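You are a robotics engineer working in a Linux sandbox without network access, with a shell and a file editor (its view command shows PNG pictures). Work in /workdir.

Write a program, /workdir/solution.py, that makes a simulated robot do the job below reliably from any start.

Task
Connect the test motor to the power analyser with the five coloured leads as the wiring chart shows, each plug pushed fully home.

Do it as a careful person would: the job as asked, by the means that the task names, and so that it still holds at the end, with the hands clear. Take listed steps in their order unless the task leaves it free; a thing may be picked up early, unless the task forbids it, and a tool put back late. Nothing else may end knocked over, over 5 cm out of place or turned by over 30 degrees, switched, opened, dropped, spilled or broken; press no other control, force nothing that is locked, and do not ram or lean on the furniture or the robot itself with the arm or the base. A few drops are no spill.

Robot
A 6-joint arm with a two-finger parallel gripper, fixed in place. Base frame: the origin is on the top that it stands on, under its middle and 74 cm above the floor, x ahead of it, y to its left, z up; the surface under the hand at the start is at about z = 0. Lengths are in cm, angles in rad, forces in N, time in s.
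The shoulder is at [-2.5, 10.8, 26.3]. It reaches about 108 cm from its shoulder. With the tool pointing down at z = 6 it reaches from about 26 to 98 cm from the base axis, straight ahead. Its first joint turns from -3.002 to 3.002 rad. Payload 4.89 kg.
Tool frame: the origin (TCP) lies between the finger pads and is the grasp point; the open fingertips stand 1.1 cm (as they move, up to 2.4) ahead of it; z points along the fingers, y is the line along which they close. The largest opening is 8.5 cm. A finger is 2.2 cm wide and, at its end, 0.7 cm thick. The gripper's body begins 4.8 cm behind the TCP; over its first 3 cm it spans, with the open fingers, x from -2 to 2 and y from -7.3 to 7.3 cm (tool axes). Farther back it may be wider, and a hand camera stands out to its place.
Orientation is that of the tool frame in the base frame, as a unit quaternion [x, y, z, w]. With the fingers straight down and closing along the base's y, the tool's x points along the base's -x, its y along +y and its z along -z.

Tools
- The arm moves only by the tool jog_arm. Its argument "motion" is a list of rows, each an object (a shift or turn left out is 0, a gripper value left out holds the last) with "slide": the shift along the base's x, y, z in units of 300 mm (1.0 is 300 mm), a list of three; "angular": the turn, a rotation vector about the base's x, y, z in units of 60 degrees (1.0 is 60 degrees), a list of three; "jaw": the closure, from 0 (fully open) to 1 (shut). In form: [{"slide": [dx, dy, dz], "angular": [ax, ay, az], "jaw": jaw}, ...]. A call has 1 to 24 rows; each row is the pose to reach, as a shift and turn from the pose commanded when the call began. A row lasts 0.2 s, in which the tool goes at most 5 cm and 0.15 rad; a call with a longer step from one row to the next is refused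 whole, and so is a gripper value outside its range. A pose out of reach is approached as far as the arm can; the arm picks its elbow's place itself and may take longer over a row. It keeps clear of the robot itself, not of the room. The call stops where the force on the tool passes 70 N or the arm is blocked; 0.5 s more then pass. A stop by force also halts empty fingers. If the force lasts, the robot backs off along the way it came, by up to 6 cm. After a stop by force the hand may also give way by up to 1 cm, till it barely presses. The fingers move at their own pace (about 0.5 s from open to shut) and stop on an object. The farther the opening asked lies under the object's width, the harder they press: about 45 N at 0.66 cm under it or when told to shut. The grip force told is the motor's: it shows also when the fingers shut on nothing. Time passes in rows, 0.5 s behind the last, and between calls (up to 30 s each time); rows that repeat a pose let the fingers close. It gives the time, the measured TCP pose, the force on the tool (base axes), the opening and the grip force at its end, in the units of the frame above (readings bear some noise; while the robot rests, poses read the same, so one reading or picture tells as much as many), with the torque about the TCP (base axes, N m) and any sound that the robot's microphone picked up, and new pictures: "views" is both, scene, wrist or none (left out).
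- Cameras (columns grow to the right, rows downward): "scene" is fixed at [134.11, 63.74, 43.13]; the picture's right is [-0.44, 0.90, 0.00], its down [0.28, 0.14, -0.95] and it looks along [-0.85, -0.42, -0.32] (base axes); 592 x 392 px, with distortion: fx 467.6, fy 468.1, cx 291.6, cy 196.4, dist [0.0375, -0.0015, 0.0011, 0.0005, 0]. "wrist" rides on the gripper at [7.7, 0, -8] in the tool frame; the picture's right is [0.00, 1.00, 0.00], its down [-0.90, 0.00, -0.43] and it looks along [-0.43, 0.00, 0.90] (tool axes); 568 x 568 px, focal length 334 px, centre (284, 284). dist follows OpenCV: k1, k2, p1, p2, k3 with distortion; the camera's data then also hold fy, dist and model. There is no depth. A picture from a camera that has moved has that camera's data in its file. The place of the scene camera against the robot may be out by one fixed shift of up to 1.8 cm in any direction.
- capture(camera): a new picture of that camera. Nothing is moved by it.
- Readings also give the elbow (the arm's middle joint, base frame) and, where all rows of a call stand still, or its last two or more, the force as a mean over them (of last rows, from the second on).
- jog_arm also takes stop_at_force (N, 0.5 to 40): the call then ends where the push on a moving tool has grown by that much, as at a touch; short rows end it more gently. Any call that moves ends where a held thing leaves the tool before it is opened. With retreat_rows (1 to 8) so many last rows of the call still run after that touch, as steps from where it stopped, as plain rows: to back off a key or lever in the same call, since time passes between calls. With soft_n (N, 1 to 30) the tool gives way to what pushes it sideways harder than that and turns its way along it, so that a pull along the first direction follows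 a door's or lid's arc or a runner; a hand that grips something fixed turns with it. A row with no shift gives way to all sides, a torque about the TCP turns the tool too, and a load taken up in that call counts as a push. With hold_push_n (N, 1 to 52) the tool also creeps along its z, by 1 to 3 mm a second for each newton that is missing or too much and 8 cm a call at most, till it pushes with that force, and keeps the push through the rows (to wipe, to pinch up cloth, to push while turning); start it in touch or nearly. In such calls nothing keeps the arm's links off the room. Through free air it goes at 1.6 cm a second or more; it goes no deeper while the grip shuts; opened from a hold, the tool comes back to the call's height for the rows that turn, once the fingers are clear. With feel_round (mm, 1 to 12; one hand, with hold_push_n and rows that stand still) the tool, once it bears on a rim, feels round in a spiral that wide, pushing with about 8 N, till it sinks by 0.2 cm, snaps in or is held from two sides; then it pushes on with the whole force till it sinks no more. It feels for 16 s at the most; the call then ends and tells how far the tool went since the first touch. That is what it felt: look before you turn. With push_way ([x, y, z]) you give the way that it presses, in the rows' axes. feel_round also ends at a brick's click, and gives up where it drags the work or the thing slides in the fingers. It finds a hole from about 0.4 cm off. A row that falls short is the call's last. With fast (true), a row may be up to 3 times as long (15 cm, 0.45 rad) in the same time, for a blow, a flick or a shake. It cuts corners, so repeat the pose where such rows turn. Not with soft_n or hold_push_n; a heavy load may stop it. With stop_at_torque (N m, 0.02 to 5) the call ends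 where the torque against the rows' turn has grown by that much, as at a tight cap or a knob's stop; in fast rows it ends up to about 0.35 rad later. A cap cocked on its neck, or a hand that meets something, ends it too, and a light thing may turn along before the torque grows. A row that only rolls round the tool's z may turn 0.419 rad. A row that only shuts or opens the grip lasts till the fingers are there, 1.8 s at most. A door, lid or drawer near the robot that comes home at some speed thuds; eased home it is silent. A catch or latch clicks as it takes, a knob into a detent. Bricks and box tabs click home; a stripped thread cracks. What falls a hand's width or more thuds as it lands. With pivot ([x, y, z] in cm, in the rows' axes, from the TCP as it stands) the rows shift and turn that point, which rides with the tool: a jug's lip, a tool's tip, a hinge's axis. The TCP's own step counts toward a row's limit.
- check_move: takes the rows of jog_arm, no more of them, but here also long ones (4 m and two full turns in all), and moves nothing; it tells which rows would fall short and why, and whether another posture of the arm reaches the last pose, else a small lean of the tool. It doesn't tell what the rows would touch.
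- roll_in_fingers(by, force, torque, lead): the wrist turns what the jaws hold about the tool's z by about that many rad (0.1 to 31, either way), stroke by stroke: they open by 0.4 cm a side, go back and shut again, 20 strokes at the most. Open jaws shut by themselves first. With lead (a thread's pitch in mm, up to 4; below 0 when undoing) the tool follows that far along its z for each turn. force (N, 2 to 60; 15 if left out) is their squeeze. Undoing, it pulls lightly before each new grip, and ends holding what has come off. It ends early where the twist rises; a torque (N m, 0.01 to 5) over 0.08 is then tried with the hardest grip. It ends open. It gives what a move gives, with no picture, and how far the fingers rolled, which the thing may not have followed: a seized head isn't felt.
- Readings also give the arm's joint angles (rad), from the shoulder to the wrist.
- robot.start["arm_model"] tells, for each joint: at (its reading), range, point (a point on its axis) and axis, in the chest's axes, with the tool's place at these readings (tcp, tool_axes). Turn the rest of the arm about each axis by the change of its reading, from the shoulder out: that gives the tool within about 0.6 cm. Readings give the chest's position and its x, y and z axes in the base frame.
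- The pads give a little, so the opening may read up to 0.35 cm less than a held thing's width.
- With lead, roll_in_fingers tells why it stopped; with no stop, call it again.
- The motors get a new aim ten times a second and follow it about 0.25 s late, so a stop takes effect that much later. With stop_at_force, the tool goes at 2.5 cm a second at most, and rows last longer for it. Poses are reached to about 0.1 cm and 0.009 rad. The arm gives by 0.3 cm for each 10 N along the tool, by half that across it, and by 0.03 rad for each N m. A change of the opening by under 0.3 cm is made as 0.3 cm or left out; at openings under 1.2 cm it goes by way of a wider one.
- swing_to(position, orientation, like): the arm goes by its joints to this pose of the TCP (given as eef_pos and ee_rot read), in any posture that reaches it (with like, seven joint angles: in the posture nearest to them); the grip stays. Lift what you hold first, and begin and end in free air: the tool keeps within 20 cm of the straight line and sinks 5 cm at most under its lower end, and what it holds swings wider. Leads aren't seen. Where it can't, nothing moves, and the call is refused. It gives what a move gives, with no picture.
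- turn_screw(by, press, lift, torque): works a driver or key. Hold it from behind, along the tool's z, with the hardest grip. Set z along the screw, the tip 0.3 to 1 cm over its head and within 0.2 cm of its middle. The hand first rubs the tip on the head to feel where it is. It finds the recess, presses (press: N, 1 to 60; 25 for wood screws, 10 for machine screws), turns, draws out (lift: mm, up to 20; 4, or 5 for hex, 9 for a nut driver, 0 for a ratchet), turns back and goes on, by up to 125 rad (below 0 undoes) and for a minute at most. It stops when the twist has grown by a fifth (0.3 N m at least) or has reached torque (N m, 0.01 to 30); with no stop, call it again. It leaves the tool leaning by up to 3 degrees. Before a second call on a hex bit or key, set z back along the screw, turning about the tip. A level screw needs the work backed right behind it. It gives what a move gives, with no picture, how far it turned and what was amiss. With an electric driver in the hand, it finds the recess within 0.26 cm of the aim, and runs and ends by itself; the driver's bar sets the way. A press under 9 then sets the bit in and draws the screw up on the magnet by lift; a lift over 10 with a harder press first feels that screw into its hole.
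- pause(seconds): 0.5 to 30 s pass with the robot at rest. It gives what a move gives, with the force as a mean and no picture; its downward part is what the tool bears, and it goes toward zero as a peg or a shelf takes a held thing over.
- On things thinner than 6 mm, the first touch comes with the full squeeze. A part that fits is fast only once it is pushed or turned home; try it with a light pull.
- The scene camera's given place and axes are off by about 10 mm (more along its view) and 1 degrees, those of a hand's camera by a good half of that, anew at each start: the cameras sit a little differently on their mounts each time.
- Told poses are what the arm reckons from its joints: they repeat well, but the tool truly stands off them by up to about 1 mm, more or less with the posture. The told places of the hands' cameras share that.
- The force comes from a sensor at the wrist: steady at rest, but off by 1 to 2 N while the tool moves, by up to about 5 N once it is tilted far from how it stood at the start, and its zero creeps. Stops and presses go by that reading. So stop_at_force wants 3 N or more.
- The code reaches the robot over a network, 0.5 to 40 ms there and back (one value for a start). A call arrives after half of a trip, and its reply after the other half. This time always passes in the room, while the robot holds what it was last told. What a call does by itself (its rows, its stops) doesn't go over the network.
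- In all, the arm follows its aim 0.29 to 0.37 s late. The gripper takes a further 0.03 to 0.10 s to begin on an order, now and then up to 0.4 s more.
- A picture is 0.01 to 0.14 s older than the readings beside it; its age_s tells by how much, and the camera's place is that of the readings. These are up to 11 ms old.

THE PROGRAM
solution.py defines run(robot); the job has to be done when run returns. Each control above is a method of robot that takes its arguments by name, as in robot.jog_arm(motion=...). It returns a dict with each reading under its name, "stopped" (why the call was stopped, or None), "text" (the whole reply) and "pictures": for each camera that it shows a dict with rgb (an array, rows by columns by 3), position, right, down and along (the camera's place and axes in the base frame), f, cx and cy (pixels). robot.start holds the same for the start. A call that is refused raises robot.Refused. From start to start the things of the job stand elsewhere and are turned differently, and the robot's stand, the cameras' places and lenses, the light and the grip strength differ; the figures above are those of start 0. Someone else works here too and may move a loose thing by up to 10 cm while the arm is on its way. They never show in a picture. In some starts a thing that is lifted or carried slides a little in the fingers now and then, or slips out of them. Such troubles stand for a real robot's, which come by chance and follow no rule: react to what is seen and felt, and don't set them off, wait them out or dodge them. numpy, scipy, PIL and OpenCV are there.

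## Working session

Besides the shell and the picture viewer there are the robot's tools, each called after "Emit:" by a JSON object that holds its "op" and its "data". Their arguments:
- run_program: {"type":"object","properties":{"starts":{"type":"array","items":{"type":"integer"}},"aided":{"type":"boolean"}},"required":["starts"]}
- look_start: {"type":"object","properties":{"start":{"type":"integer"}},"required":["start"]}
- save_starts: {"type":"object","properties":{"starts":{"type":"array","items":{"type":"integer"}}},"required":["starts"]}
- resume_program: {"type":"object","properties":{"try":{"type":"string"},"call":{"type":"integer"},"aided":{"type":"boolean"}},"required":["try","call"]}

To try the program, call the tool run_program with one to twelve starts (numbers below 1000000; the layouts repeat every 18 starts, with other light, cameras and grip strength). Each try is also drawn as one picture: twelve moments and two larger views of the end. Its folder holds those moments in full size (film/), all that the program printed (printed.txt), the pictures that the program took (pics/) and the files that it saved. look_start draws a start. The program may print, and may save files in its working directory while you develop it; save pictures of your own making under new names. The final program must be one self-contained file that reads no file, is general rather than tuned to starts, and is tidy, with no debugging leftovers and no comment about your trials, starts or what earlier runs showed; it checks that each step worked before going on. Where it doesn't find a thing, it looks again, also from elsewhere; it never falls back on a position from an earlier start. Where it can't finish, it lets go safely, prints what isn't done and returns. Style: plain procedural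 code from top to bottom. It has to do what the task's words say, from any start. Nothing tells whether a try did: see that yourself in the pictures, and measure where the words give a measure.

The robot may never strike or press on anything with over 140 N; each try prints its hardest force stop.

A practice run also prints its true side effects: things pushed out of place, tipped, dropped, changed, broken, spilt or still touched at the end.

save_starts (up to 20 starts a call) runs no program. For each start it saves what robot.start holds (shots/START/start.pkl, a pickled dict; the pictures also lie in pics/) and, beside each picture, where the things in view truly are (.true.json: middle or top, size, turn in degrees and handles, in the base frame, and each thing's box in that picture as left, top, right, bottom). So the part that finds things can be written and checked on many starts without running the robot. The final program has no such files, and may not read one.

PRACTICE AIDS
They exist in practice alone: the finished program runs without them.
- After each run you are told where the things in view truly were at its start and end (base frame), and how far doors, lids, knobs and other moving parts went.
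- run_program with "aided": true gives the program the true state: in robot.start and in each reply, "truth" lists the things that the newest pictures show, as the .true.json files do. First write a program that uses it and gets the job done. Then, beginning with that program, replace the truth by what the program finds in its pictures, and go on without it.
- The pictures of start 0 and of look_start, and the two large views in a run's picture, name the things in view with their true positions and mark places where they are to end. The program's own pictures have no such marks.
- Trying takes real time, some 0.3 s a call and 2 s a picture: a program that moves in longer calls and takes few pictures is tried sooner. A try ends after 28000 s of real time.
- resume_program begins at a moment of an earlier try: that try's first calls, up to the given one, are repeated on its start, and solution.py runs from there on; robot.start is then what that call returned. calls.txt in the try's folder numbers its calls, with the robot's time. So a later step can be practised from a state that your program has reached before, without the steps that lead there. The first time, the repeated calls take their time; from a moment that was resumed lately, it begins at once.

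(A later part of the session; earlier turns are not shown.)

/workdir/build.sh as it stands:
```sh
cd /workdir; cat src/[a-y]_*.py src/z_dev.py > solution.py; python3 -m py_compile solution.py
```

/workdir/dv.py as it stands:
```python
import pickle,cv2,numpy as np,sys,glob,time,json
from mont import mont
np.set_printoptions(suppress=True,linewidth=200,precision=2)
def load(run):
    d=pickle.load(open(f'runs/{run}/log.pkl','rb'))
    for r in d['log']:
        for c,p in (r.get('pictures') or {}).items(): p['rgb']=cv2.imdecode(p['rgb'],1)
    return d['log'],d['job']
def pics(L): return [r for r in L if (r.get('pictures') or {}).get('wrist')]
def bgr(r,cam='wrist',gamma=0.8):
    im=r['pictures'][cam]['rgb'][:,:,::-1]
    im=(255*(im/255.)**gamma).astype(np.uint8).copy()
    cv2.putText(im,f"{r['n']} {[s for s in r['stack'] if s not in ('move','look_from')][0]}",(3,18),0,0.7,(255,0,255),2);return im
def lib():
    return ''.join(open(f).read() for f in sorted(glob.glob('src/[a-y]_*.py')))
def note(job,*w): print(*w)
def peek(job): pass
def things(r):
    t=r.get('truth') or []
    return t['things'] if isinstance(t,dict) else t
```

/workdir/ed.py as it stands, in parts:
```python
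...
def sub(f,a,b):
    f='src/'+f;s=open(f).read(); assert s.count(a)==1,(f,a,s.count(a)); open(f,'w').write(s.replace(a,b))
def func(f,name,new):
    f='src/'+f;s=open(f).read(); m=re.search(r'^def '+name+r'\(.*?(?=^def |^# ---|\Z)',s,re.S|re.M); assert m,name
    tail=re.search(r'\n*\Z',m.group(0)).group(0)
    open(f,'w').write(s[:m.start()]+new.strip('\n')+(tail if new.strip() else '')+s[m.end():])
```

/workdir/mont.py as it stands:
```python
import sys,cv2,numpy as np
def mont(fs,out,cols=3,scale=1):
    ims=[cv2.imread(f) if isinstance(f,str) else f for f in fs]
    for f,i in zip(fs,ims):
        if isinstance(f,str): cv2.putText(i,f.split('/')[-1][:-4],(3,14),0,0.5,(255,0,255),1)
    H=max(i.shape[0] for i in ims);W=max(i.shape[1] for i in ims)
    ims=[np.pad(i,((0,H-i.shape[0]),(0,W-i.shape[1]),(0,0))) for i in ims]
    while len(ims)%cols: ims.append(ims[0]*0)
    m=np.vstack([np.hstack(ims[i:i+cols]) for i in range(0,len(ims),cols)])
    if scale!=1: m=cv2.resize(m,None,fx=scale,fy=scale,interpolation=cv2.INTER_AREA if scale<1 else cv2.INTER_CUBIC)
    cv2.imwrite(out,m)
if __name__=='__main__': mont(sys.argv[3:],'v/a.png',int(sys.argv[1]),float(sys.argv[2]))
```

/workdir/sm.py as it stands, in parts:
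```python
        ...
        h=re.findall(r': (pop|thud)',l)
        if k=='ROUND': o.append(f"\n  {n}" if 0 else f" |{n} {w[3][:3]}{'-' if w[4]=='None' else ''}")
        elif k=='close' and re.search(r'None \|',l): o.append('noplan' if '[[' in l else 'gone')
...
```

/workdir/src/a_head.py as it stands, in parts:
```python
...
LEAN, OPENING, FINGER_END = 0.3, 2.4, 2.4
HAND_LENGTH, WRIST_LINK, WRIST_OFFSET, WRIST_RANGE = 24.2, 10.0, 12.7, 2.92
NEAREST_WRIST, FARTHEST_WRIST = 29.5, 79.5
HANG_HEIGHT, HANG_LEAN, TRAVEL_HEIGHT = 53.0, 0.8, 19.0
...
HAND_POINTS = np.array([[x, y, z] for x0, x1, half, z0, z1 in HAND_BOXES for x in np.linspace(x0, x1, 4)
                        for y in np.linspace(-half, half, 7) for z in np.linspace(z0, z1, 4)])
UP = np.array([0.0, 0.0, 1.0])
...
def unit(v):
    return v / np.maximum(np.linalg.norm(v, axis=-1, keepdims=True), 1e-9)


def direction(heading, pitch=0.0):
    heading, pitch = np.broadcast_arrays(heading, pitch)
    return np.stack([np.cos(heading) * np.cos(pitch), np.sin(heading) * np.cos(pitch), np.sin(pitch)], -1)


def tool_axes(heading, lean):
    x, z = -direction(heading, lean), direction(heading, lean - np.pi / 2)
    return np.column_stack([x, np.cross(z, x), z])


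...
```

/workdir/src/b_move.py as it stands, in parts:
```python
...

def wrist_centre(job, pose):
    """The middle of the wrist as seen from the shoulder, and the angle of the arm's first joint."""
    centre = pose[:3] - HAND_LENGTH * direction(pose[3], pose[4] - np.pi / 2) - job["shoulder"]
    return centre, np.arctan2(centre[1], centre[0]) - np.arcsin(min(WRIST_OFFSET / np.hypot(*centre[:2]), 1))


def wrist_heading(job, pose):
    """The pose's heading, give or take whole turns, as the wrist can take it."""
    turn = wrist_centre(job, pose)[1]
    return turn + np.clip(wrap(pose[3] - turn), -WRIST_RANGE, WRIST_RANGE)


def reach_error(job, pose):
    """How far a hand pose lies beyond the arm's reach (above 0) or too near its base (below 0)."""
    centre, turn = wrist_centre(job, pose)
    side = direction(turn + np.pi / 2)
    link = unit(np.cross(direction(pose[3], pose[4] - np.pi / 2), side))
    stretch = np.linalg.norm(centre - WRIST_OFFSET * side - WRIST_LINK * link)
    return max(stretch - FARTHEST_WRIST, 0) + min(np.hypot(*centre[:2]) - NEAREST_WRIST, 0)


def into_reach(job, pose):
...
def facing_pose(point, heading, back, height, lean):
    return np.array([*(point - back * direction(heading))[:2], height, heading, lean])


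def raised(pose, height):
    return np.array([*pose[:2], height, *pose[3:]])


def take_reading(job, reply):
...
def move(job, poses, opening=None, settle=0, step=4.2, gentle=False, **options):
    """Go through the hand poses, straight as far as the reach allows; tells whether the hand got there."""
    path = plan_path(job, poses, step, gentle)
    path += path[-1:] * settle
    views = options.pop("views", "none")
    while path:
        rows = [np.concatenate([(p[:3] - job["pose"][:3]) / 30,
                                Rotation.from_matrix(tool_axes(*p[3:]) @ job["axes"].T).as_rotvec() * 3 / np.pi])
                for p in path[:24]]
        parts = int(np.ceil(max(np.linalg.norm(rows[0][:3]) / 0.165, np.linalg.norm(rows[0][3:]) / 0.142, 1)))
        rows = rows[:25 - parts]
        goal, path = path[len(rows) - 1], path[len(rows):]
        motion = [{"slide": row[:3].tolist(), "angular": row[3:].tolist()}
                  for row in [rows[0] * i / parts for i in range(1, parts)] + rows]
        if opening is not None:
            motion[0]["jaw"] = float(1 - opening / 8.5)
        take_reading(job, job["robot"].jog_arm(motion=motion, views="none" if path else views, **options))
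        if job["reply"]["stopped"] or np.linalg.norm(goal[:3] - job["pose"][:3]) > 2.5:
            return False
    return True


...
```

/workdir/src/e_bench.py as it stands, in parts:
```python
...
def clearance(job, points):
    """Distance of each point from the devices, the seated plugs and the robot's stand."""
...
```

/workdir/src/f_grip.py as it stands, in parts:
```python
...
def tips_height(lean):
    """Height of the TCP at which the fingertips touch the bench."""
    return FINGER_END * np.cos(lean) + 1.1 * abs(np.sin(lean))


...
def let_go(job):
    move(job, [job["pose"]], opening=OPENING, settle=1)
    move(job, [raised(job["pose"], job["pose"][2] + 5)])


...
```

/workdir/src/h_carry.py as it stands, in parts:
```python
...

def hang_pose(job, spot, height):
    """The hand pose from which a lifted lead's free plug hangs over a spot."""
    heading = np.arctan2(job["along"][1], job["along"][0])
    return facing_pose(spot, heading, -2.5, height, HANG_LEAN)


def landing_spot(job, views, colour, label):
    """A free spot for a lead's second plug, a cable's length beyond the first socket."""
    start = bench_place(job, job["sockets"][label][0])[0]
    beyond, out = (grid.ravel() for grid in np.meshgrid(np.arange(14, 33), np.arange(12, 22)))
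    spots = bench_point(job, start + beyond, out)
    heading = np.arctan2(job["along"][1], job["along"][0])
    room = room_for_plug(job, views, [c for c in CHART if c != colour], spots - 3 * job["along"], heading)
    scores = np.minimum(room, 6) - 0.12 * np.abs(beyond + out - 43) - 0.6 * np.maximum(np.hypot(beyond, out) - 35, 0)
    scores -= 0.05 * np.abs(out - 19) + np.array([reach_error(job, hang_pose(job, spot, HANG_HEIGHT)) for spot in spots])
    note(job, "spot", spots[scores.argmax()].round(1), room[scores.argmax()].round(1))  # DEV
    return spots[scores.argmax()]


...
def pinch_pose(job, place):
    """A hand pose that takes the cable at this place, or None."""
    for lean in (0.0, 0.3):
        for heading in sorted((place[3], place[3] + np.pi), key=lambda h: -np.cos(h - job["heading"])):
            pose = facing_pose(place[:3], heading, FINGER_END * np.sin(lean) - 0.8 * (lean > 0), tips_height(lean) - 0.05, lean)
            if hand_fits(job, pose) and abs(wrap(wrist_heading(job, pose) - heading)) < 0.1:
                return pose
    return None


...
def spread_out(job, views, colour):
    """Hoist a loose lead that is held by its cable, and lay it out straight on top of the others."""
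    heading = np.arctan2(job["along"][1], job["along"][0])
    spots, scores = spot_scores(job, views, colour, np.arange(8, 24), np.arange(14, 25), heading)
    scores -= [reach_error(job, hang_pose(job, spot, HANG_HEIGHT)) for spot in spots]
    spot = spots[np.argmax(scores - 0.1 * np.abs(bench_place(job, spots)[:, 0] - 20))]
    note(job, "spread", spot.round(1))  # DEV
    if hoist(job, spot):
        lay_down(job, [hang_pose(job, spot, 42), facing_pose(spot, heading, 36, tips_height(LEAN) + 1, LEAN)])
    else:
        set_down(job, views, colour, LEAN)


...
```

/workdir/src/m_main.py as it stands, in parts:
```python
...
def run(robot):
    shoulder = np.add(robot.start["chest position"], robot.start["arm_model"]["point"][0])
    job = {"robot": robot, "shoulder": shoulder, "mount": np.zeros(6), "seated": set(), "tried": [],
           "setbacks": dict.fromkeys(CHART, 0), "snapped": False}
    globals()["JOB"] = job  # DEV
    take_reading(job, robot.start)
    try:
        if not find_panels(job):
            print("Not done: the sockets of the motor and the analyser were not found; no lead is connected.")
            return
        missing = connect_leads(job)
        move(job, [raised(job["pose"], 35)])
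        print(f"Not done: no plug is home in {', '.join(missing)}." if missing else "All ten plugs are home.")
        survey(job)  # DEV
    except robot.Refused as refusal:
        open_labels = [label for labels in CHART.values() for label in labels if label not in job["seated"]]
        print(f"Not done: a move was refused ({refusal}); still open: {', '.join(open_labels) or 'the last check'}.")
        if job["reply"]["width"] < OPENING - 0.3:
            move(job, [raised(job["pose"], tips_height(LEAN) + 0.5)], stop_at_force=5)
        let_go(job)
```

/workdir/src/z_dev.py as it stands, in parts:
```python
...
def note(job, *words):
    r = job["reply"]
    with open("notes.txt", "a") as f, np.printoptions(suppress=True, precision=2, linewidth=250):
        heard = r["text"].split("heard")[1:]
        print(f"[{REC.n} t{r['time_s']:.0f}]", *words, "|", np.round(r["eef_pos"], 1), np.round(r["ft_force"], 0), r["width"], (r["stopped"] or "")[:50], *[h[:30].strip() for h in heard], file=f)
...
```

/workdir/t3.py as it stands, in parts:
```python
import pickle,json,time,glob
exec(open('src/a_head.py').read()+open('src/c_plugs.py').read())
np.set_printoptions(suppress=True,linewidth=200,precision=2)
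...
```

```bash
cd /workdir && cat > t11.py <<'E'
from dv import *
exec(lib())
import collections
ok=[];bad=[];cl=collections.defaultdict(lambda:(99,))
for run in [d.split('/')[1] for p in sys.argv[1:] for d in sorted(glob.glob('runs/'+p))]:
    L,J=load(run);job=dict(J,seated=set())
    for r in L:
        if 'joint angles' not in r: continue
        q=r['joint angles'];t=r.get('out of reach, approached as far as the arm can')
        if t: bad.append((round(q[0],2),round(q[1],2),round(q[3],2),r['stack'][1],t.split(': ')[1][:28]))
        else: ok.append((q[0],q[1]))
        rad=42.5*np.sin(q[1])+39.2*np.sin(q[1]+q[3]);z=42.5*np.cos(q[1])+39.2*np.cos(q[1]+q[3])
        w=job['shoulder']+rad*direction(q[0])+z*UP
        job2=dict(job,shoulder=np.array([-100.,0,0]))
        c=clearance(job2,w[None])[0];k=tuple(r['stack'][1:3])
        cl[k]=min(cl[k],(round(float(c),1),run,r['n']))
ok=np.array(ok)
for a in np.arange(-1.6,1.4,0.2):
    m=(ok[:,0]>=a)&(ok[:,0]<a+0.2)
    if m.any(): print(round(a,1),ok[m,1].min(),end='; ')
print();print(sorted(set(b[:3] for b in bad)));print(collections.Counter(b[3:] for b in bad))
print(sorted((v,k) for k,v in cl.items())[:8])
E
python3 t11.py '008*' '009*' '010*'
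```

```text
-1.6 -0.367; -1.4 -0.188; -1.2 -0.473; -1.0 -0.237; -0.8 -0.105; -0.6 0.056; -0.4 -0.511; -0.2 -0.463; -0.0 -0.572; 0.2 -0.569; 0.4 -0.56; 0.6 -0.335; 0.8 -0.288; 1.0 -0.052; 1.2 0.15; 
[(0.51, -0.57, 2.36), (0.51, -0.56, 2.11), (0.51, -0.56, 2.12), (0.52, -0.56, 2.12), (0.52, -0.56, 2.21), (0.52, -0.56, 2.24), (0.52, -0.56, 2.25), (0.52, -0.56, 2.4), (0.52, -0.55, 2.14), (0.52, -0.55, 2.29), (0.52, -0.54, 2.07), (0.52, -0.53, 2.13), (0.54, -0.5, 2.33), (0.54, -0.49, 2.18), (0.54, -0.49, 2.28), (0.55, -0.48, 2.3), (0.55, -0.46, 2.47), (0.57, -0.43, 2.43), (0.57, -0.42, 2.51), (0.57, -0.42, 2.52), (0.58, -0.41, 2.12), (0.59, -0.4, 2.57), (0.6, -0.39, 2.27), (0.61, -0.38, 2.23), (0.61, -0.38, 2.24), (0.62, -0.37, 2.13), (0.62, -0.37, 2.2), (0.63, -0.36, 2.16), (0.64, -0.36, 2.13), (0.64, -0.36, 2.27), (0.65, -0.36, 2.48), (0.65, -0.35, 2.2), (0.65, -0.35, 2.48), (0.67, -0.34, 2.24), (0.68, -0.34, 2.26), (0.69, -0.34, 2.31), (0.69, -0.33, 2.03), (0.7, -0.33, 2.29), (0.7, -0.33, 2.36), (0.71, -0.33, 2.15), (0.71, -0.33, 2.31), (0.71, -0.33, 2.38), (0.71, -0.32, 2.21), (0.72, -0.32, 2.11), (0.72, -0.32, 2.22), (0.74, -0.32, 2.17), (0.74, -0.32, 2.38), (0.74, -0.32, 2.44), (0.75, -0.32, 2.57), (0.75, -0.31, 2.22), (0.76, -0.32, 2.45), (0.76, -0.31, 2.22), (0.76, -0.31, 2.33), (0.76, -0.31, 2.45), (0.76, -0.31, 2.47), (0.77, -0.31, 2.21), (0.78, -0.3, 1.99), (0.78, -0.3, 2.04), (0.8, -0.3, 1.96), (0.8, -0.3, 1.97), (0.8, -0.3, 2.08), (0.81, -0.3, 2.23), (0.82, -0.29, 2.01), (0.83, -0.29, 1.97), (0.83, -0.29, 1.98), (0.83, -0.29, 2.08), (0.84, -0.29, 2.11), (0.85, -0.29, 1.98), (0.86, -0.29, 2.21), (0.87, -0.29, 2.08), (0.87, -0.29, 2.26), (0.87, -0.29, 2.54), (0.87, -0.28, 1.95), (0.87, -0.28, 1.97), (0.88, -0.28, 1.95), (0.89, -0.29, 2.54), (0.9, -0.29, 2.4), (0.9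, -0.29, 2.54), (0.91, -0.29, 2.54), (0.91, -0.28, 2.17), (0.91, -0.28, 2.2), (0.92, -0.28, 2.2), (0.93, -0.28, 1.94), (0.93, -0.28, 1.98), (0.93, -0.28, 2.29), (1.0, -0.28, 2.18), (1.02, -0.28, 2.09), (1.03, -0.28, 1.98), (1.03, -0.28, 2.1), (1.03, -0.27, 1.93), (1.05, -0.28, 1.96), (1.06, -0.28, 2.26), (1.07, -0.28, 1.98), (1.07, -0.28, 2.0), (1.09, -0.27, 1.89), (1.09, -0.27, 1.9), (1.1, -0.28, 2.04), (1.14, -0.28, 1.9), (1.15, -0.28, 1.88), (1.18, -0.28, 1.88), (1.2, -0.29, 1.97), (1.21, -0.28, 1.87), (1.21, -0.28, 1.93), (1.24, -0.27, 1.94), (1.26, -0.26, 1.86)]
Counter({('look_from', 'the arm would meet the robot'): 53, ('hoist', 'the arm would meet the robot'): 45, ('lift_and_lay', 'the arm would meet the robot'): 12, ('come_down', 'the arm would meet the robot'): 9, ('let_go', 'the arm would meet the robot'): 9, ('lay_down', 'the arm would meet the robot'): 5})
[((6.2, '010_start11', 602), ('lay_down', 'set_down')), ((6.2, '010_start11', 603), ('let_go', 'lay_down')), ((8.8, '009_start12', 368), ('come_down', 'grasp')), ((8.8, '009_start12', 369), ('grasp', 'take_plug')), ((9.9, '008_start0', 118), ('come_down', 'take_plug')), ((9.9, '008_start0', 119), ('take_plug', 'connect_end')), ((11.1, '010_start11', 22), ('lay_down', 'spread_out')), ((11.4, '009_start3', 133), ('grasp', 'pinch_cable'))]
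```

```bash
cd /workdir && python3 - <<'E'
from ed import *
func('b_move.py','wrist_centre','''
def arm_posture(job, pose):
    """The angle of the arm's first joint, and the wrist's middle and the forearm's end as seen from the shoulder."""
    fingers = direction(pose[3], pose[4] - np.pi / 2)
    wrist = pose[:3] - HAND_LENGTH * fingers - job["shoulder"]
    turn = np.arctan2(wrist[1], wrist[0]) - np.arcsin(min(WRIST_OFFSET / np.hypot(*wrist[:2]), 1))
    side = direction(turn + np.pi / 2)
    return turn, wrist, wrist - WRIST_OFFSET * side - WRIST_LINK * unit(np.cross(fingers, side))
''')
sub('b_move.py','turn = wrist_centre(job, pose)[1]','turn = arm_posture(job, pose)[0]')
func('b_move.py','reach_error','''
def reach_error(job, pose):
    """How far a hand pose lies beyond the arm's reach (above 0) or too near its base (below 0)."""
    turn, wrist, forearm_end = arm_posture(job, pose)
    # The upper arm can lean back only so far before it meets the robot's body.
    rearmost_elbow = UPPER_ARM * direction(turn, np.pi / 2 + np.interp(turn, [0.3, 0.55], [0.5, 0.22]))
    cramped = min(np.hypot(*wrist[:2]) - NEAREST_WRIST, np.linalg.norm(forearm_end - rearmost_elbow) - FOREARM, 0)
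    return max(np.linalg.norm(forearm_end) - FARTHEST_WRIST, 0) + cramped
''')
sub('a_head.py','NEAREST_WRIST, FARTHEST_WRIST = 29.5, 79.5','UPPER_ARM, FOREARM, NEAREST_WRIST, FARTHEST_WRIST = 42.5, 39.2, 29.5, 79.5')
func('e_bench.py','hand_fits','''
def arm_clear(job, pose):
    """Whether the hand and the forearm keep clear of the devices in this pose."""
    hand = pose[:3] + HAND_POINTS @ tool_axes(*pose[3:]).T
    forearm = job["shoulder"] + arm_posture(job, pose)[2] - 3 * UP
    return clearance(job, hand).min() > 0.7 and clearance(job, forearm) > 4.5


def hand_fits(job, pose):
    return reach_error(job, pose) == 0 and abs(reach_error(job, raised(pose, TRAVEL_HEIGHT))) < 5 and arm_clear(job, pose)
''')
sub('h_carry.py','np.array([reach_error(job, hang_pose(job, spot, HANG_HEIGHT)) for spot in spots])','np.abs([reach_error(job, hang_pose(job, spot, HANG_HEIGHT)) for spot in spots])')
sub('h_carry.py','scores -= [reach_error(job, hang_pose(job, spot, HANG_HEIGHT)) for spot in spots]','scores -= np.abs([reach_error(job, hang_pose(job, spot, HANG_HEIGHT)) for spot in spots])')
func('h_carry.py','hang_pose','''
def hang_pose(job, spot, height):
    """The hand pose from which a lifted lead's free plug hangs over a spot; near the base it leans less."""
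    heading = np.arctan2(job["along"][1], job["along"][0])
    poses = [facing_pose(spot, heading, -2.5, height, lean) for lean in (HANG_LEAN, 0.5, 0.2)]
    return next((pose for pose in poses if reach_error(job, pose) > -1), poses[-1])
''')
func('h_carry.py','lower_and_let_go','') if 0 else None
func('h_carry.py','lay_down','''
def lower_and_let_go(job):
    """Go straight down with what the fingers still hold, as far as there is room, and let go."""
    pose = job["pose"]
    while pose[2] > tips_height(pose[4]) + 1.5 and hand_fits(job, raised(pose, pose[2] - 1)):
        pose = raised(pose, pose[2] - 1)
    if job["reply"]["width"] > 0.08:
        move(job, [pose], stop_at_force=5)
    let_go(job)


def lay_down(job, path):
    """Follow a path that ends on the bench, as far as nothing holds the hand up, and let go."""
    move(job, path, stop_at_force=10)
    note(job, "laid", path[-1].round(1))  # DEV
    lower_and_let_go(job)
''')
sub('h_carry.py','''    if job["reply"]["width"] > 0.08:
        move(job, [pose], stop_at_force=5)''','''    if job["reply"]["width"] > 0.08 and pose[2] < job["pose"][2]:
        move(job, [pose], stop_at_force=5)''')
sub('m_main.py','''        if job["reply"]["width"] < OPENING - 0.3:
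            move(job, [raised(job["pose"], tips_height(LEAN) + 0.5)], stop_at_force=5)
        let_go(job)''','''        if job["reply"]["width"] < OPENING - 0.3:
            lower_and_let_go(job)''')
sub('b_move.py','''    path += path[-1:] * settle
''','''    path += path[-1:] * settle
    audit(job, path)  # DEV
''')
open('src/z_dev.py','a').write('''
def audit(job, path):
    if "rows" not in job: return
    far = dict(job, shoulder=np.array([-100., 0, 0]), seated=set())
    arm = min(clearance(far, job["shoulder"] + arm_posture(job, p)[2]) for p in path)
    hand = min(clearance(far, p[:3] + HAND_POINTS @ tool_axes(*p[3:]).T).min() for p in path if p[2] > 8) if any(p[2] > 8 for p in path) else 9
    if arm < 8 or hand < 0.8: note(job, "AUDIT", round(arm, 1), round(hand, 1), path[-1].round(1))
''')
E
cat > t12.py <<'E'
from dv import *
exec(lib())
import collections
a=[];b=[]
for run in [d.split('/')[1] for p in sys.argv[1:] for d in sorted(glob.glob('runs/'+p))]:
    L,J=load(run);job=dict(J,snapped=False)
    for r in L:
        if 'joint angles' not in r: continue
        take_reading(job,r);e=reach_error(job,job['pose']);t=r.get('out of reach, approached as far as the arm can')
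        q=r['joint angles'];rad=42.5*np.sin(q[1])+39.2*np.sin(q[1]+q[3]);z=42.5*np.cos(q[1])+39.2*np.cos(q[1]+q[3])
        b.append(np.linalg.norm(arm_posture(job,job['pose'])[2]-rad*direction(q[0])-z*UP))
        if t: a.append(e)
print(np.percentile(a,[0,50,90,100]),np.percentile(b,[50,100]))
E
python3 t12.py '010*'; sh build.sh; sed -i "s/^    if k=='ROUND'/&/; s/        o+=h/        elif k=='AUDIT': o.append('AUDIT'+w[3]+'\/'+w[4])\n        o+=h/" sm.py
```

```text
[-12.25  -2.99  -1.89  -1.57] [0.6  0.84]
```

Emit:
{"op": "run_program", "data": {"starts": [19,20,22,23,25,26,27,28,29,31,32,34]}}

```text
start 19: the program ran to its end; ended at 597 s after 217 calls; force stops 0; side effects: none; picture: runs/011_start19/film.png
truly, at the start (base frame, cm): yellow lead middle [47.3, 38.2, 0.4]; yellow plug middle [46.0, 25.6, 0.6], turned 165.0 degrees; yellow plug middle [41.9, 27.1, 0.6], turned 167.0 degrees; green lead middle [83.1, 33.1, 0.3]; green plug middle [86.4, 20.9, 0.6], turned -179.0 degrees; green plug middle [80.4, 20.8, 0.6], turned -179.0 degrees; red lead middle [53.3, 40.7, 0.4]; red plug middle [58.7, 28.3, 0.6], turned -165.0 degrees; red plug middle [52.8, 29.2, 0.6], turned -164.0 degrees; blue lead middle [20.0, 35.5, 0.3]; blue plug middle [23.8, 23.5, 0.6], turned -176.0 degrees; blue plug middle [17.9, 23.0, 0.6], turned -176.0 degrees; black lead middle [71.7, 34.5, 0.3]; black plug middle [71.9, 21.9, 0.6], turned 167.0 degrees; black plug middle [66.0, 23.2, 0.6], turned 167.0 degrees
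truly, at the end (base frame, cm): yellow lead middle [58.2, 25.4, 3.5]; yellow plug middle [74.7, 18.2, 4.6], turned -179.0 degrees; yellow plug middle [41.5, 18.2, 4.6], turned 179.0 degrees; green lead middle [54.5, 25.5, 3.7]; green plug middle [37.9, 18.2, 4.6], turned 179.0 degrees; green plug middle [71.1, 18.2, 4.6], turned 0.0 degrees; red lead middle [51.0, 24.6, 3.5]; red plug middle [34.3, 18.2, 4.6], turned 180.0 degrees; red plug middle [67.5, 18.2, 4.6], turned -111.0 degrees; blue lead middle [54.6, 29.4, 2.5]; blue plug middle [63.9, 18.2, 4.6], turned -180.0 degrees; blue plug middle [45.1, 18.2, 4.6], turned 180.0 degrees; black lead middle [57.5, 28.6, 3.7]; black plug middle [60.3, 18.2, 4.6], turned 180.0 degrees; black plug middle [48.7, 18.2, 4.6], turned 0.0 degrees
All ten plugs are home.

start 20: the program ran to its end; ended at 550 s after 203 calls; force stops 0; side effects: none; picture: runs/011_start20/film.png
truly, at the start (base frame, cm): yellow lead middle [42.3, 41.6, 0.3]; yellow plug middle [48.4, 30.6, 0.6], turned -165.0 degrees; yellow plug middle [42.6, 29.0, 0.6], turned -165.0 degrees; green lead middle [84.8, 49.5, 0.1]; green plug middle [85.3, 36.8, 0.6], turned 169.0 degrees; green plug middle [79.5, 38.0, 0.7], turned 169.0 degrees; red lead middle [53.4, 37.3, 0.3]; red plug middle [60.2, 26.6, 0.6], turned -161.0 degrees; red plug middle [54.5, 24.7, 0.6], turned -161.0 degrees; blue lead middle [30.4, 30.1, 0.3]; blue plug middle [27.5, 17.9, 0.6], turned 153.0 degrees; blue plug middle [22.2, 20.6, 0.6], turned 153.0 degrees; black lead middle [77.6, 39.4, 0.3]; black plug middle [79.1, 26.5, 0.6], turned 149.0 degrees; black plug middle [74.0, 29.6, 0.6], turned 149.0 degrees; wiring chart middle [62.2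, -15.9, 20.8], turned 179.0 degrees
truly, at the end (base frame, cm): yellow lead middle [63.0, 25.4, 2.9]; yellow plug middle [79.7, 18.2, 4.6], turned -180.0 degrees; yellow plug middle [46.5, 18.2, 4.6], turned 180.0 degrees; green lead middle [59.5, 25.8, 3.3]; green plug middle [76.1, 18.2, 4.6], turned -180.0 degrees; green plug middle [42.9, 18.2, 4.6], turned 180.0 degrees; red lead middle [55.9, 25.3, 2.6]; red plug middle [72.5, 18.2, 4.6], turned -180.0 degrees; red plug middle [39.3, 18.2, 4.6], turned 179.0 degrees; blue lead middle [59.6, 29.5, 3.2]; blue plug middle [68.9, 18.2, 4.6], turned 180.0 degrees; blue plug middle [50.1, 18.2, 4.6], turned 180.0 degrees; black lead middle [59.8, 29.1, 2.2]; black plug middle [53.7, 18.2, 4.6], turned 180.0 degrees; black plug middle [65.3, 18.2, 4.6], turned 0.0 degrees
All ten plugs are home.

start 22: the program ran to its end; ended at 600 s after 225 calls; force stops 0; side effects: none; picture: runs/011_start22/film.png
truly, at the start (base frame, cm): yellow lead middle [46.7, 38.5, 1.7]; yellow plug middle [52.0, 27.9, 0.7], turned 50.0 degrees; yellow plug middle [47.4, 25.8, 0.6], turned 6.0 degrees; green lead middle [88.5, 40.8, 0.3]; green plug middle [92.0, 28.7, 0.6], turned -177.0 degrees; green plug middle [86.0, 28.4, 0.6], turned -177.0 degrees; red lead middle [64.3, 39.5, 0.5]; red plug middle [62.2, 26.1, 0.6], turned 163.0 degrees; red plug middle [57.7, 30.2, 0.6], turned 165.0 degrees; blue lead middle [45.0, 33.7, 0.4]; blue plug middle [40.2, 22.0, 0.6], turned 145.0 degrees; blue plug middle [35.4, 25.5, 0.6], turned 143.0 degrees; black lead middle [68.2, 40.3, 0.4]; black plug middle [76.1, 30.8, 0.6], turned -153.0 degrees; black plug middle [71.2, 27.8, 0.6], turned -156.0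 degrees
truly, at the end (base frame, cm): yellow lead middle [62.9, 25.7, 3.9]; yellow plug middle [79.7, 18.2, 4.6], turned 180.0 degrees; yellow plug middle [46.5, 18.2, 4.6], turned 0.0 degrees; green lead middle [59.5, 25.5, 2.8]; green plug middle [76.1, 18.2, 4.6], turned -180.0 degrees; green plug middle [42.9, 18.2, 4.6], turned 179.0 degrees; red lead middle [56.1, 25.1, 3.3]; red plug middle [39.3, 18.2, 4.6], turned 180.0 degrees; red plug middle [72.5, 18.2, 4.6], turned 0.0 degrees; blue lead middle [59.4, 29.3, 2.2]; blue plug middle [68.9, 18.2, 4.6], turned -180.0 degrees; blue plug middle [50.1, 18.2, 4.6], turned 180.0 degrees; black lead middle [60.2, 29.8, 3.9]; black plug middle [53.7, 18.2, 4.6], turned 180.0 degrees; black plug middle [65.3, 18.2, 4.6], turned 0.0 degrees
All ten plugs are home.

start 23: the program ran to its end; ended at 532 s after 201 calls; force stops 0; side effects: none; picture: runs/011_start23/film.png
truly, at the start (base frame, cm): yellow lead middle [43.8, 35.0, 0.3]; yellow plug middle [46.8, 22.8, 0.6], turned -180.0 degrees; yellow plug middle [40.8, 22.7, 0.6], turned -180.0 degrees; green lead middle [83.3, 31.5, 0.3]; green plug middle [89.6, 20.6, 0.6], turned -166.0 degrees; green plug middle [83.9, 18.9, 0.6], turned -163.0 degrees; red lead middle [53.1, 29.8, 0.3]; red plug middle [60.1, 19.3, 0.6], turned -160.0 degrees; red plug middle [54.4, 17.2, 0.6], turned -160.0 degrees; blue lead middle [25.7, 28.3, 0.3]; blue plug middle [30.1, 16.5, 0.6], turned -173.0 degrees; blue plug middle [24.2, 15.8, 0.6], turned -173.0 degrees; black lead middle [79.5, 34.7, 0.4]; black plug middle [75.8, 22.7, 0.7], turned 153.0 degrees; black plug middle [70.7, 25.6, 0.6], turned 149.0 degrees
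truly, at the end (base frame, cm): yellow lead middle [63.1, 20.4, 2.8]; yellow plug middle [79.7, 13.2, 4.6], turned -180.0 degrees; yellow plug middle [46.5, 13.2, 4.6], turned 179.0 degrees; green lead middle [59.5, 20.6, 2.9]; green plug middle [76.1, 13.2, 4.6], turned -180.0 degrees; green plug middle [42.9, 13.2, 4.6], turned 179.0 degrees; red lead middle [55.9, 20.3, 2.7]; red plug middle [72.5, 13.2, 4.6], turned -180.0 degrees; red plug middle [39.3, 13.2, 4.6], turned 180.0 degrees; blue lead middle [59.4, 24.4, 2.6]; blue plug middle [68.9, 13.2, 4.6], turned -180.0 degrees; blue plug middle [50.1, 13.2, 4.6], turned 180.0 degrees; black lead middle [60.0, 25.0, 2.5]; black plug middle [65.3, 13.2, 4.6], turned -180.0 degrees; black plug middle [53.7, 13.2, 4.6], turned -138.0 degrees
All ten plugs are home.

start 25: the program ran to its end; ended at 541 s after 205 calls; force stops 0; side effects: none; picture: runs/011_start25/film.png
truly, at the start (base frame, cm): yellow lead middle [39.9, 38.0, 0.3]; yellow plug middle [40.9, 25.4, 0.6], turned 171.0 degrees; yellow plug middle [35.0, 26.3, 0.6], turned 171.0 degrees; green lead middle [81.6, 30.1, 0.3]; green plug middle [77.2, 18.2, 0.6], turned 146.0 degrees; green plug middle [72.2, 21.6, 0.6], turned 146.0 degrees; red lead middle [48.6, 40.0, 0.3]; red plug middle [52.1, 27.9, 0.6], turned -178.0 degrees; red plug middle [46.1, 27.6, 0.6], turned -178.0 degrees; blue lead middle [20.3, 25.2, 0.3]; blue plug middle [16.7, 13.1, 0.6], turned 150.0 degrees; blue plug middle [11.5, 16.2, 0.6], turned 150.0 degrees; black lead middle [69.1, 42.8, 0.3]; black plug middle [66.0, 30.6, 0.6], turned 152.0 degrees; black plug middle [60.7, 33.4, 0.6], turned 152.0 degrees
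truly, at the end (base frame, cm): yellow lead middle [53.1, 25.3, 2.6]; yellow plug middle [69.7, 18.2, 4.6], turned -180.0 degrees; yellow plug middle [36.5, 18.2, 4.6], turned 179.0 degrees; green lead middle [49.5, 25.4, 3.7]; green plug middle [32.9, 18.2, 4.6], turned 179.0 degrees; green plug middle [66.1, 18.2, 4.6], turned 0.0 degrees; red lead middle [46.1, 24.8, 3.2]; red plug middle [29.3, 18.2, 4.6], turned 180.0 degrees; red plug middle [62.5, 18.2, 4.6], turned 0.0 degrees; blue lead middle [49.3, 29.4, 2.6]; blue plug middle [58.9, 18.2, 4.6], turned 180.0 degrees; blue plug middle [40.1, 18.2, 4.6], turned 180.0 degrees; black lead middle [49.5, 30.0, 2.4]; black plug middle [55.3, 18.2, 4.6], turned -180.0 degrees; black plug middle [43.7, 18.2, 4.6], turned -180.0 degrees; wiring chart middle [56.3, -13.2, 20.8], turned 179.0 degrees
All ten plugs are home.

start 26: the program ran to its end; ended at 641 s after 224 calls; force stops 0; side effects: none; picture: runs/011_start26/film.png
truly, at the start (base frame, cm): yellow lead middle [40.2, 31.4, 0.3]; yellow plug middle [46.1, 21.5, 0.6], turned -148.0 degrees; yellow plug middle [41.0, 18.3, 0.6], turned -148.0 degrees; green lead middle [88.1, 29.8, 0.3]; green plug middle [89.7, 17.2, 0.6], turned 173.0 degrees; green plug middle [83.7, 17.9, 0.6], turned 173.0 degrees; red lead middle [51.3, 29.6, 0.3]; red plug middle [57.9, 18.8, 0.6], turned -163.0 degrees; red plug middle [52.2, 17.0, 0.6], turned -163.0 degrees; blue lead middle [34.0, 38.9, 0.3]; blue plug middle [36.0, 26.4, 0.6], turned 175.0 degrees; blue plug middle [30.0, 26.9, 0.6], turned 175.0 degrees; black lead middle [62.4, 30.9, 0.3]; black plug middle [68.1, 19.6, 0.6], turned -167.0 degrees; black plug middle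 [62.3, 18.2, 0.6], turned -167.0 degrees; wiring chart middle [55.4, -20.6, 20.8], turned -176.0 degrees
truly, at the end (base frame, cm): yellow lead middle [58.0, 19.9, 3.8]; yellow plug middle [41.5, 13.2, 4.6], turned 180.0 degrees; yellow plug middle [74.7, 13.2, 4.6], turned 0.0 degrees; green lead middle [54.8, 19.8, 3.6]; green plug middle [37.9, 13.2, 4.6], turned 180.0 degrees; green plug middle [71.1, 13.2, 4.6], turned -180.0 degrees; red lead middle [51.0, 20.1, 3.2]; red plug middle [34.3, 13.2, 4.6], turned 180.0 degrees; red plug middle [67.5, 13.2, 4.6], turned 0.0 degrees; blue lead middle [55.0, 24.2, 2.7]; blue plug middle [45.1, 13.2, 4.6], turned 180.0 degrees; blue plug middle [63.9, 13.2, 4.6], turned 0.0 degrees; black lead middle [54.3, 25.0, 2.4]; black plug middle [60.3, 13.2, 4.6], turned 180.0 degrees; black plug middle [48.7, 13.2, 4.6], turned 180.0 degrees
All ten plugs are home.

start 27: the program ran to its end; ended at 546 s after 206 calls; force stops 0; side effects: none; picture: runs/011_start27/film.png
truly, at the start (base frame, cm): yellow lead middle [79.7, -37.7, 0.3]; yellow plug middle [70.5, -29.0, 0.6], turned 33.0 degrees; yellow plug middle [75.5, -25.7, 0.6], turned 33.0 degrees; green lead middle [30.1, -48.0, 0.2]; green plug middle [32.3, -35.5, 0.6], turned -24.0 degrees; green plug middle [37.8, -37.9, 0.6], turned -24.0 degrees; red lead middle [57.5, -39.4, 0.3]; red plug middle [53.7, -27.3, 0.6], turned 4.0 degrees; red plug middle [59.6, -26.9, 0.6], turned 4.0 degrees; blue lead middle [89.0, -28.0, 0.3]; blue plug middle [92.2, -15.7, 0.6], turned -28.0 degrees; blue plug middle [97.5, -18.6, 0.6], turned -28.0 degrees; black lead middle [47.5, -33.1, 0.3]; black plug middle [38.8, -23.9, 0.6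], turned 30.0 degrees; black plug middle [44.0, -20.9, 0.6], turned 30.0 degrees
truly, at the end (base frame, cm): yellow lead middle [57.0, -25.5, 2.9]; yellow plug middle [40.3, -18.2, 4.6], turned 0.0 degrees; yellow plug middle [73.5, -18.2, 4.6], turned 0.0 degrees; green lead middle [60.6, -25.3, 3.7]; green plug middle [77.1, -18.2, 4.6], turned 180.0 degrees; green plug middle [43.9, -18.2, 4.6], turned 0.0 degrees; red lead middle [63.8, -24.4, 3.6]; red plug middle [80.7, -18.2, 4.6], turned 180.0 degrees; red plug middle [47.5, -18.2, 4.6], turned 0.0 degrees; blue lead middle [61.2, -29.2, 3.4]; blue plug middle [69.9, -18.2, 4.6], turned -180.0 degrees; blue plug middle [51.1, -18.2, 4.6], turned 0.0 degrees; black lead middle [60.2, -30.0, 2.4]; black plug middle [54.7, -18.2, 4.6], turned 0.0 degrees; black plug middle [66.3, -18.2, 4.6], turned 0.0 degrees
All ten plugs are home.

start 28: the program ran to its end; ended at 536 s after 204 calls; force stops 0; side effects: none; picture: runs/011_start28/film.png
truly, at the start (base frame, cm): yellow lead middle [40.8, 42.1, 0.3]; yellow plug middle [48.1, 31.8, 0.6], turned -158.0 degrees; yellow plug middle [42.5, 29.7, 0.6], turned -156.0 degrees; green lead middle [79.9, 42.6, 0.3]; green plug middle [85.4, 31.2, 0.6], turned -168.0 degrees; green plug middle [79.5, 30.0, 0.6], turned -168.0 degrees; red lead middle [63.9, 43.3, 0.3]; red plug middle [65.4, 30.7, 0.6], turned 173.0 degrees; red plug middle [59.4, 31.5, 0.6], turned 173.0 degrees; blue lead middle [31.7, 46.8, 0.4]; blue plug middle [41.6, 38.5, 0.7], turned -143.0 degrees; blue plug middle [35.6, 34.8, 0.6], turned -149.0 degrees; black lead middle [76.8, 50.9, 0.4]; black plug middle [73.8, 38.6, 0.7], turned 155.0 degrees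; black plug middle [68.5, 41.2, 0.6], turned 153.0 degrees
truly, at the end (base frame, cm): yellow lead middle [63.0, 30.3, 3.5]; yellow plug middle [46.5, 23.2, 4.6], turned 180.0 degrees; yellow plug middle [79.7, 23.2, 4.6], turned -180.0 degrees; green lead middle [59.6, 30.5, 3.8]; green plug middle [42.9, 23.2, 4.6], turned 179.0 degrees; green plug middle [76.1, 23.2, 4.6], turned 0.0 degrees; red lead middle [56.2, 29.5, 3.3]; red plug middle [39.3, 23.2, 4.6], turned 180.0 degrees; red plug middle [72.5, 23.2, 4.6], turned 0.0 degrees; blue lead middle [59.5, 34.4, 2.4]; blue plug middle [68.9, 23.2, 4.6], turned -180.0 degrees; blue plug middle [50.1, 23.2, 4.6], turned 180.0 degrees; black lead middle [59.9, 34.8, 3.7]; black plug middle [53.7, 23.2, 4.6], turned 180.0 degrees; black plug middle [65.3, 23.2, 4.6], turned 0.0 degrees
All ten plugs are home.

start 29: the program ran to its end; ended at 552 s after 202 calls; force stops 0; side effects: none; picture: runs/011_start29/film.png
truly, at the start (base frame, cm): yellow lead middle [36.5, 34.3, 0.3]; yellow plug middle [41.4, 22.7, 0.6], turned -171.0 degrees; yellow plug middle [35.4, 21.7, 0.6], turned -171.0 degrees; green lead middle [68.3, 37.4, 0.3]; green plug middle [77.1, 28.3, 0.6], turned -150.0 degrees; green plug middle [72.0, 25.2, 0.6], turned -150.0 degrees; red lead middle [56.8, 32.8, 0.3]; red plug middle [52.7, 20.6, 0.6], turned 147.0 degrees; red plug middle [47.9, 24.1, 0.6], turned 152.0 degrees; blue lead middle [15.6, 29.3, 0.3]; blue plug middle [22.9, 19.0, 0.6], turned -159.0 degrees; blue plug middle [17.3, 16.8, 0.6], turned -159.0 degrees; black lead middle [60.1, 36.4, 0.4]; black plug middle [66.0, 25.3, 0.6], turned -165.0 degrees; black plug middle [60.2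, 23.7, 0.7], turned -165.0 degrees
truly, at the end (base frame, cm): yellow lead middle [53.0, 20.4, 2.9]; yellow plug middle [69.7, 13.2, 4.6], turned -180.0 degrees; yellow plug middle [36.5, 13.2, 4.6], turned 180.0 degrees; green lead middle [49.6, 20.3, 3.6]; green plug middle [32.9, 13.2, 4.6], turned 179.0 degrees; green plug middle [66.1, 13.2, 4.6], turned 119.0 degrees; red lead middle [45.8, 20.6, 3.1]; red plug middle [62.5, 13.2, 4.6], turned -180.0 degrees; red plug middle [29.3, 13.2, 4.6], turned 180.0 degrees; blue lead middle [50.1, 24.2, 3.4]; blue plug middle [40.1, 13.2, 4.6], turned 180.0 degrees; blue plug middle [58.9, 13.2, 4.6], turned 1.0 degrees; black lead middle [49.4, 25.0, 2.4]; black plug middle [55.3, 13.2, 4.6], turned -180.0 degrees; black plug middle [43.7, 13.2, 4.6], turned 180.0 degrees
All ten plugs are home.

start 31: the program ran to its end; ended at 558 s after 202 calls; force stops 0; side effects: none; picture: runs/011_start31/film.png
truly, at the start (base frame, cm): yellow lead middle [50.0, 33.6, 0.3]; yellow plug middle [51.6, 21.1, 0.6], turned 174.0 degrees; yellow plug middle [45.6, 21.7, 0.6], turned 174.0 degrees; green lead middle [89.4, 22.5, 0.3]; green plug middle [92.8, 10.3, 0.6], turned -178.0 degrees; green plug middle [86.8, 10.1, 0.6], turned -178.0 degrees; red lead middle [62.0, 28.0, 0.3]; red plug middle [62.4, 15.4, 0.6], turned 168.0 degrees; red plug middle [56.5, 16.6, 0.6], turned 168.0 degrees; blue lead middle [33.4, 28.0, 0.3]; blue plug middle [30.1, 15.8, 0.6], turned 151.0 degrees; blue plug middle [24.8, 18.7, 0.6], turned 151.0 degrees; black lead middle [75.1, 36.7, 0.3]; black plug middle [75.2, 24.0, 0.6], turned 167.0 degrees; black plug middle [69.4, 25.4, 0.6], turned 167.0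 degrees
truly, at the end (base frame, cm): yellow lead middle [63.1, 20.4, 2.9]; yellow plug middle [79.7, 13.2, 4.6], turned -180.0 degrees; yellow plug middle [46.5, 13.2, 4.6], turned 179.0 degrees; green lead middle [59.6, 20.3, 3.5]; green plug middle [42.9, 13.2, 4.6], turned 180.0 degrees; green plug middle [76.1, 13.2, 4.6], turned 36.0 degrees; red lead middle [55.9, 20.5, 3.0]; red plug middle [72.5, 13.2, 4.6], turned -180.0 degrees; red plug middle [39.3, 13.2, 4.6], turned 180.0 degrees; blue lead middle [59.3, 24.4, 2.6]; blue plug middle [68.9, 13.2, 4.6], turned -180.0 degrees; blue plug middle [50.1, 13.2, 4.6], turned 180.0 degrees; black lead middle [59.6, 25.0, 2.3]; black plug middle [65.3, 13.2, 4.6], turned -180.0 degrees; black plug middle [53.7, 13.2, 4.6], turned 180.0 degrees
All ten plugs are home.

start 32: the program ran to its end; ended at 629 s after 222 calls; force stops 0; side effects: none; picture: runs/011_start32/film.png
truly, at the start (base frame, cm): yellow lead middle [42.1, 47.3, 0.3]; yellow plug middle [44.0, 35.5, 0.6], turned 177.0 degrees; yellow plug middle [39.6, 34.6, 0.6], turned 175.0 degrees; green lead middle [84.9, 45.6, 0.3]; green plug middle [80.2, 33.9, 0.6], turned 144.0 degrees; green plug middle [75.3, 37.4, 0.6], turned 144.0 degrees; red lead middle [50.2, 45.9, 0.3]; red plug middle [57.4, 35.5, 0.6], turned -159.0 degrees; red plug middle [51.8, 33.5, 0.6], turned -160.0 degrees; blue lead middle [26.4, 41.7, 0.3]; blue plug middle [34.4, 31.9, 0.6], turned -155.0 degrees; blue plug middle [28.9, 29.3, 0.6], turned -155.0 degrees; black lead middle [70.3, 38.6, 0.3]; black plug middle [74.4, 26.6, 0.6], turned -175.0 degrees; black plug middle [68.4, 26.1, 0.6], turned -175.0 degrees
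truly, at the end (base frame, cm): yellow lead middle [58.1, 29.9, 2.7]; yellow plug middle [41.5, 23.2, 4.6], turned 180.0 degrees; yellow plug middle [74.7, 23.2, 4.6], turned -10.0 degrees; green lead middle [54.6, 30.2, 3.3]; green plug middle [37.9, 23.2, 4.6], turned 179.0 degrees; green plug middle [71.1, 23.2, 4.6], turned -179.0 degrees; red lead middle [51.0, 30.3, 2.6]; red plug middle [67.5, 23.2, 4.6], turned -180.0 degrees; red plug middle [34.3, 23.2, 4.6], turned 179.0 degrees; blue lead middle [54.6, 32.5, 2.5]; blue plug middle [45.1, 23.2, 4.6], turned 180.0 degrees; blue plug middle [63.9, 23.2, 4.6], turned -180.0 degrees; black lead middle [57.3, 28.6, 3.4]; black plug middle [60.3, 23.3, 4.6], turned -2.0 degrees; black plug middle [48.7, 23.2, 4.6], turned -180.0 degrees
All ten plugs are home.

start 34: the program ran to its end; ended at 775 s after 259 calls; force stops 0; side effects: none; picture: runs/011_start34/film.png
truly, at the start (base frame, cm): yellow lead middle [40.7, 30.1, 0.3]; yellow plug middle [42.6, 17.6, 0.6], turned 175.0 degrees; yellow plug middle [36.6, 18.1, 0.6], turned 175.0 degrees; green lead middle [78.3, 28.5, 0.3]; green plug middle [80.8, 16.1, 0.6], turned 178.0 degrees; green plug middle [74.8, 16.4, 0.6], turned 178.0 degrees; red lead middle [52.1, 34.6, 0.3]; red plug middle [55.2, 22.3, 0.6], turned -180.0 degrees; red plug middle [49.2, 22.3, 0.6], turned -180.0 degrees; blue lead middle [29.5, 30.9, 0.3]; blue plug middle [30.4, 18.3, 0.6], turned 170.0 degrees; blue plug middle [24.5, 19.3, 0.6], turned 170.0 degrees; black lead middle [69.8, 30.2, 0.3]; black plug middle [70.3, 17.6, 0.6], turned 168.0 degrees; black plug middle [64.4, 18.8, 0.6], turned 169.0 degrees
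truly, at the end (base frame, cm): yellow lead middle [59.1, 18.7, 4.6]; yellow plug middle [74.7, 13.2, 4.6], turned 178.0 degrees; yellow plug middle [41.5, 13.2, 4.6], turned -1.0 degrees; green lead middle [54.6, 20.6, 2.9]; green plug middle [71.1, 13.2, 4.6], turned -179.0 degrees; green plug middle [37.9, 13.2, 4.6], turned 179.0 degrees; red lead middle [50.9, 20.0, 2.7]; red plug middle [34.3, 13.2, 4.6], turned 180.0 degrees; red plug middle [67.5, 13.2, 4.6], turned 0.0 degrees; blue lead middle [54.7, 24.4, 2.3]; blue plug middle [63.9, 13.2, 4.6], turned -180.0 degrees; blue plug middle [45.1, 13.2, 4.6], turned 180.0 degrees; black lead middle [56.5, 23.7, 2.6]; black plug middle [48.7, 13.2, 4.6], turned 172.0 degrees; black plug middle [60.3, 13.2, 4.6], turned 180.0 degrees
All ten plugs are home.
```

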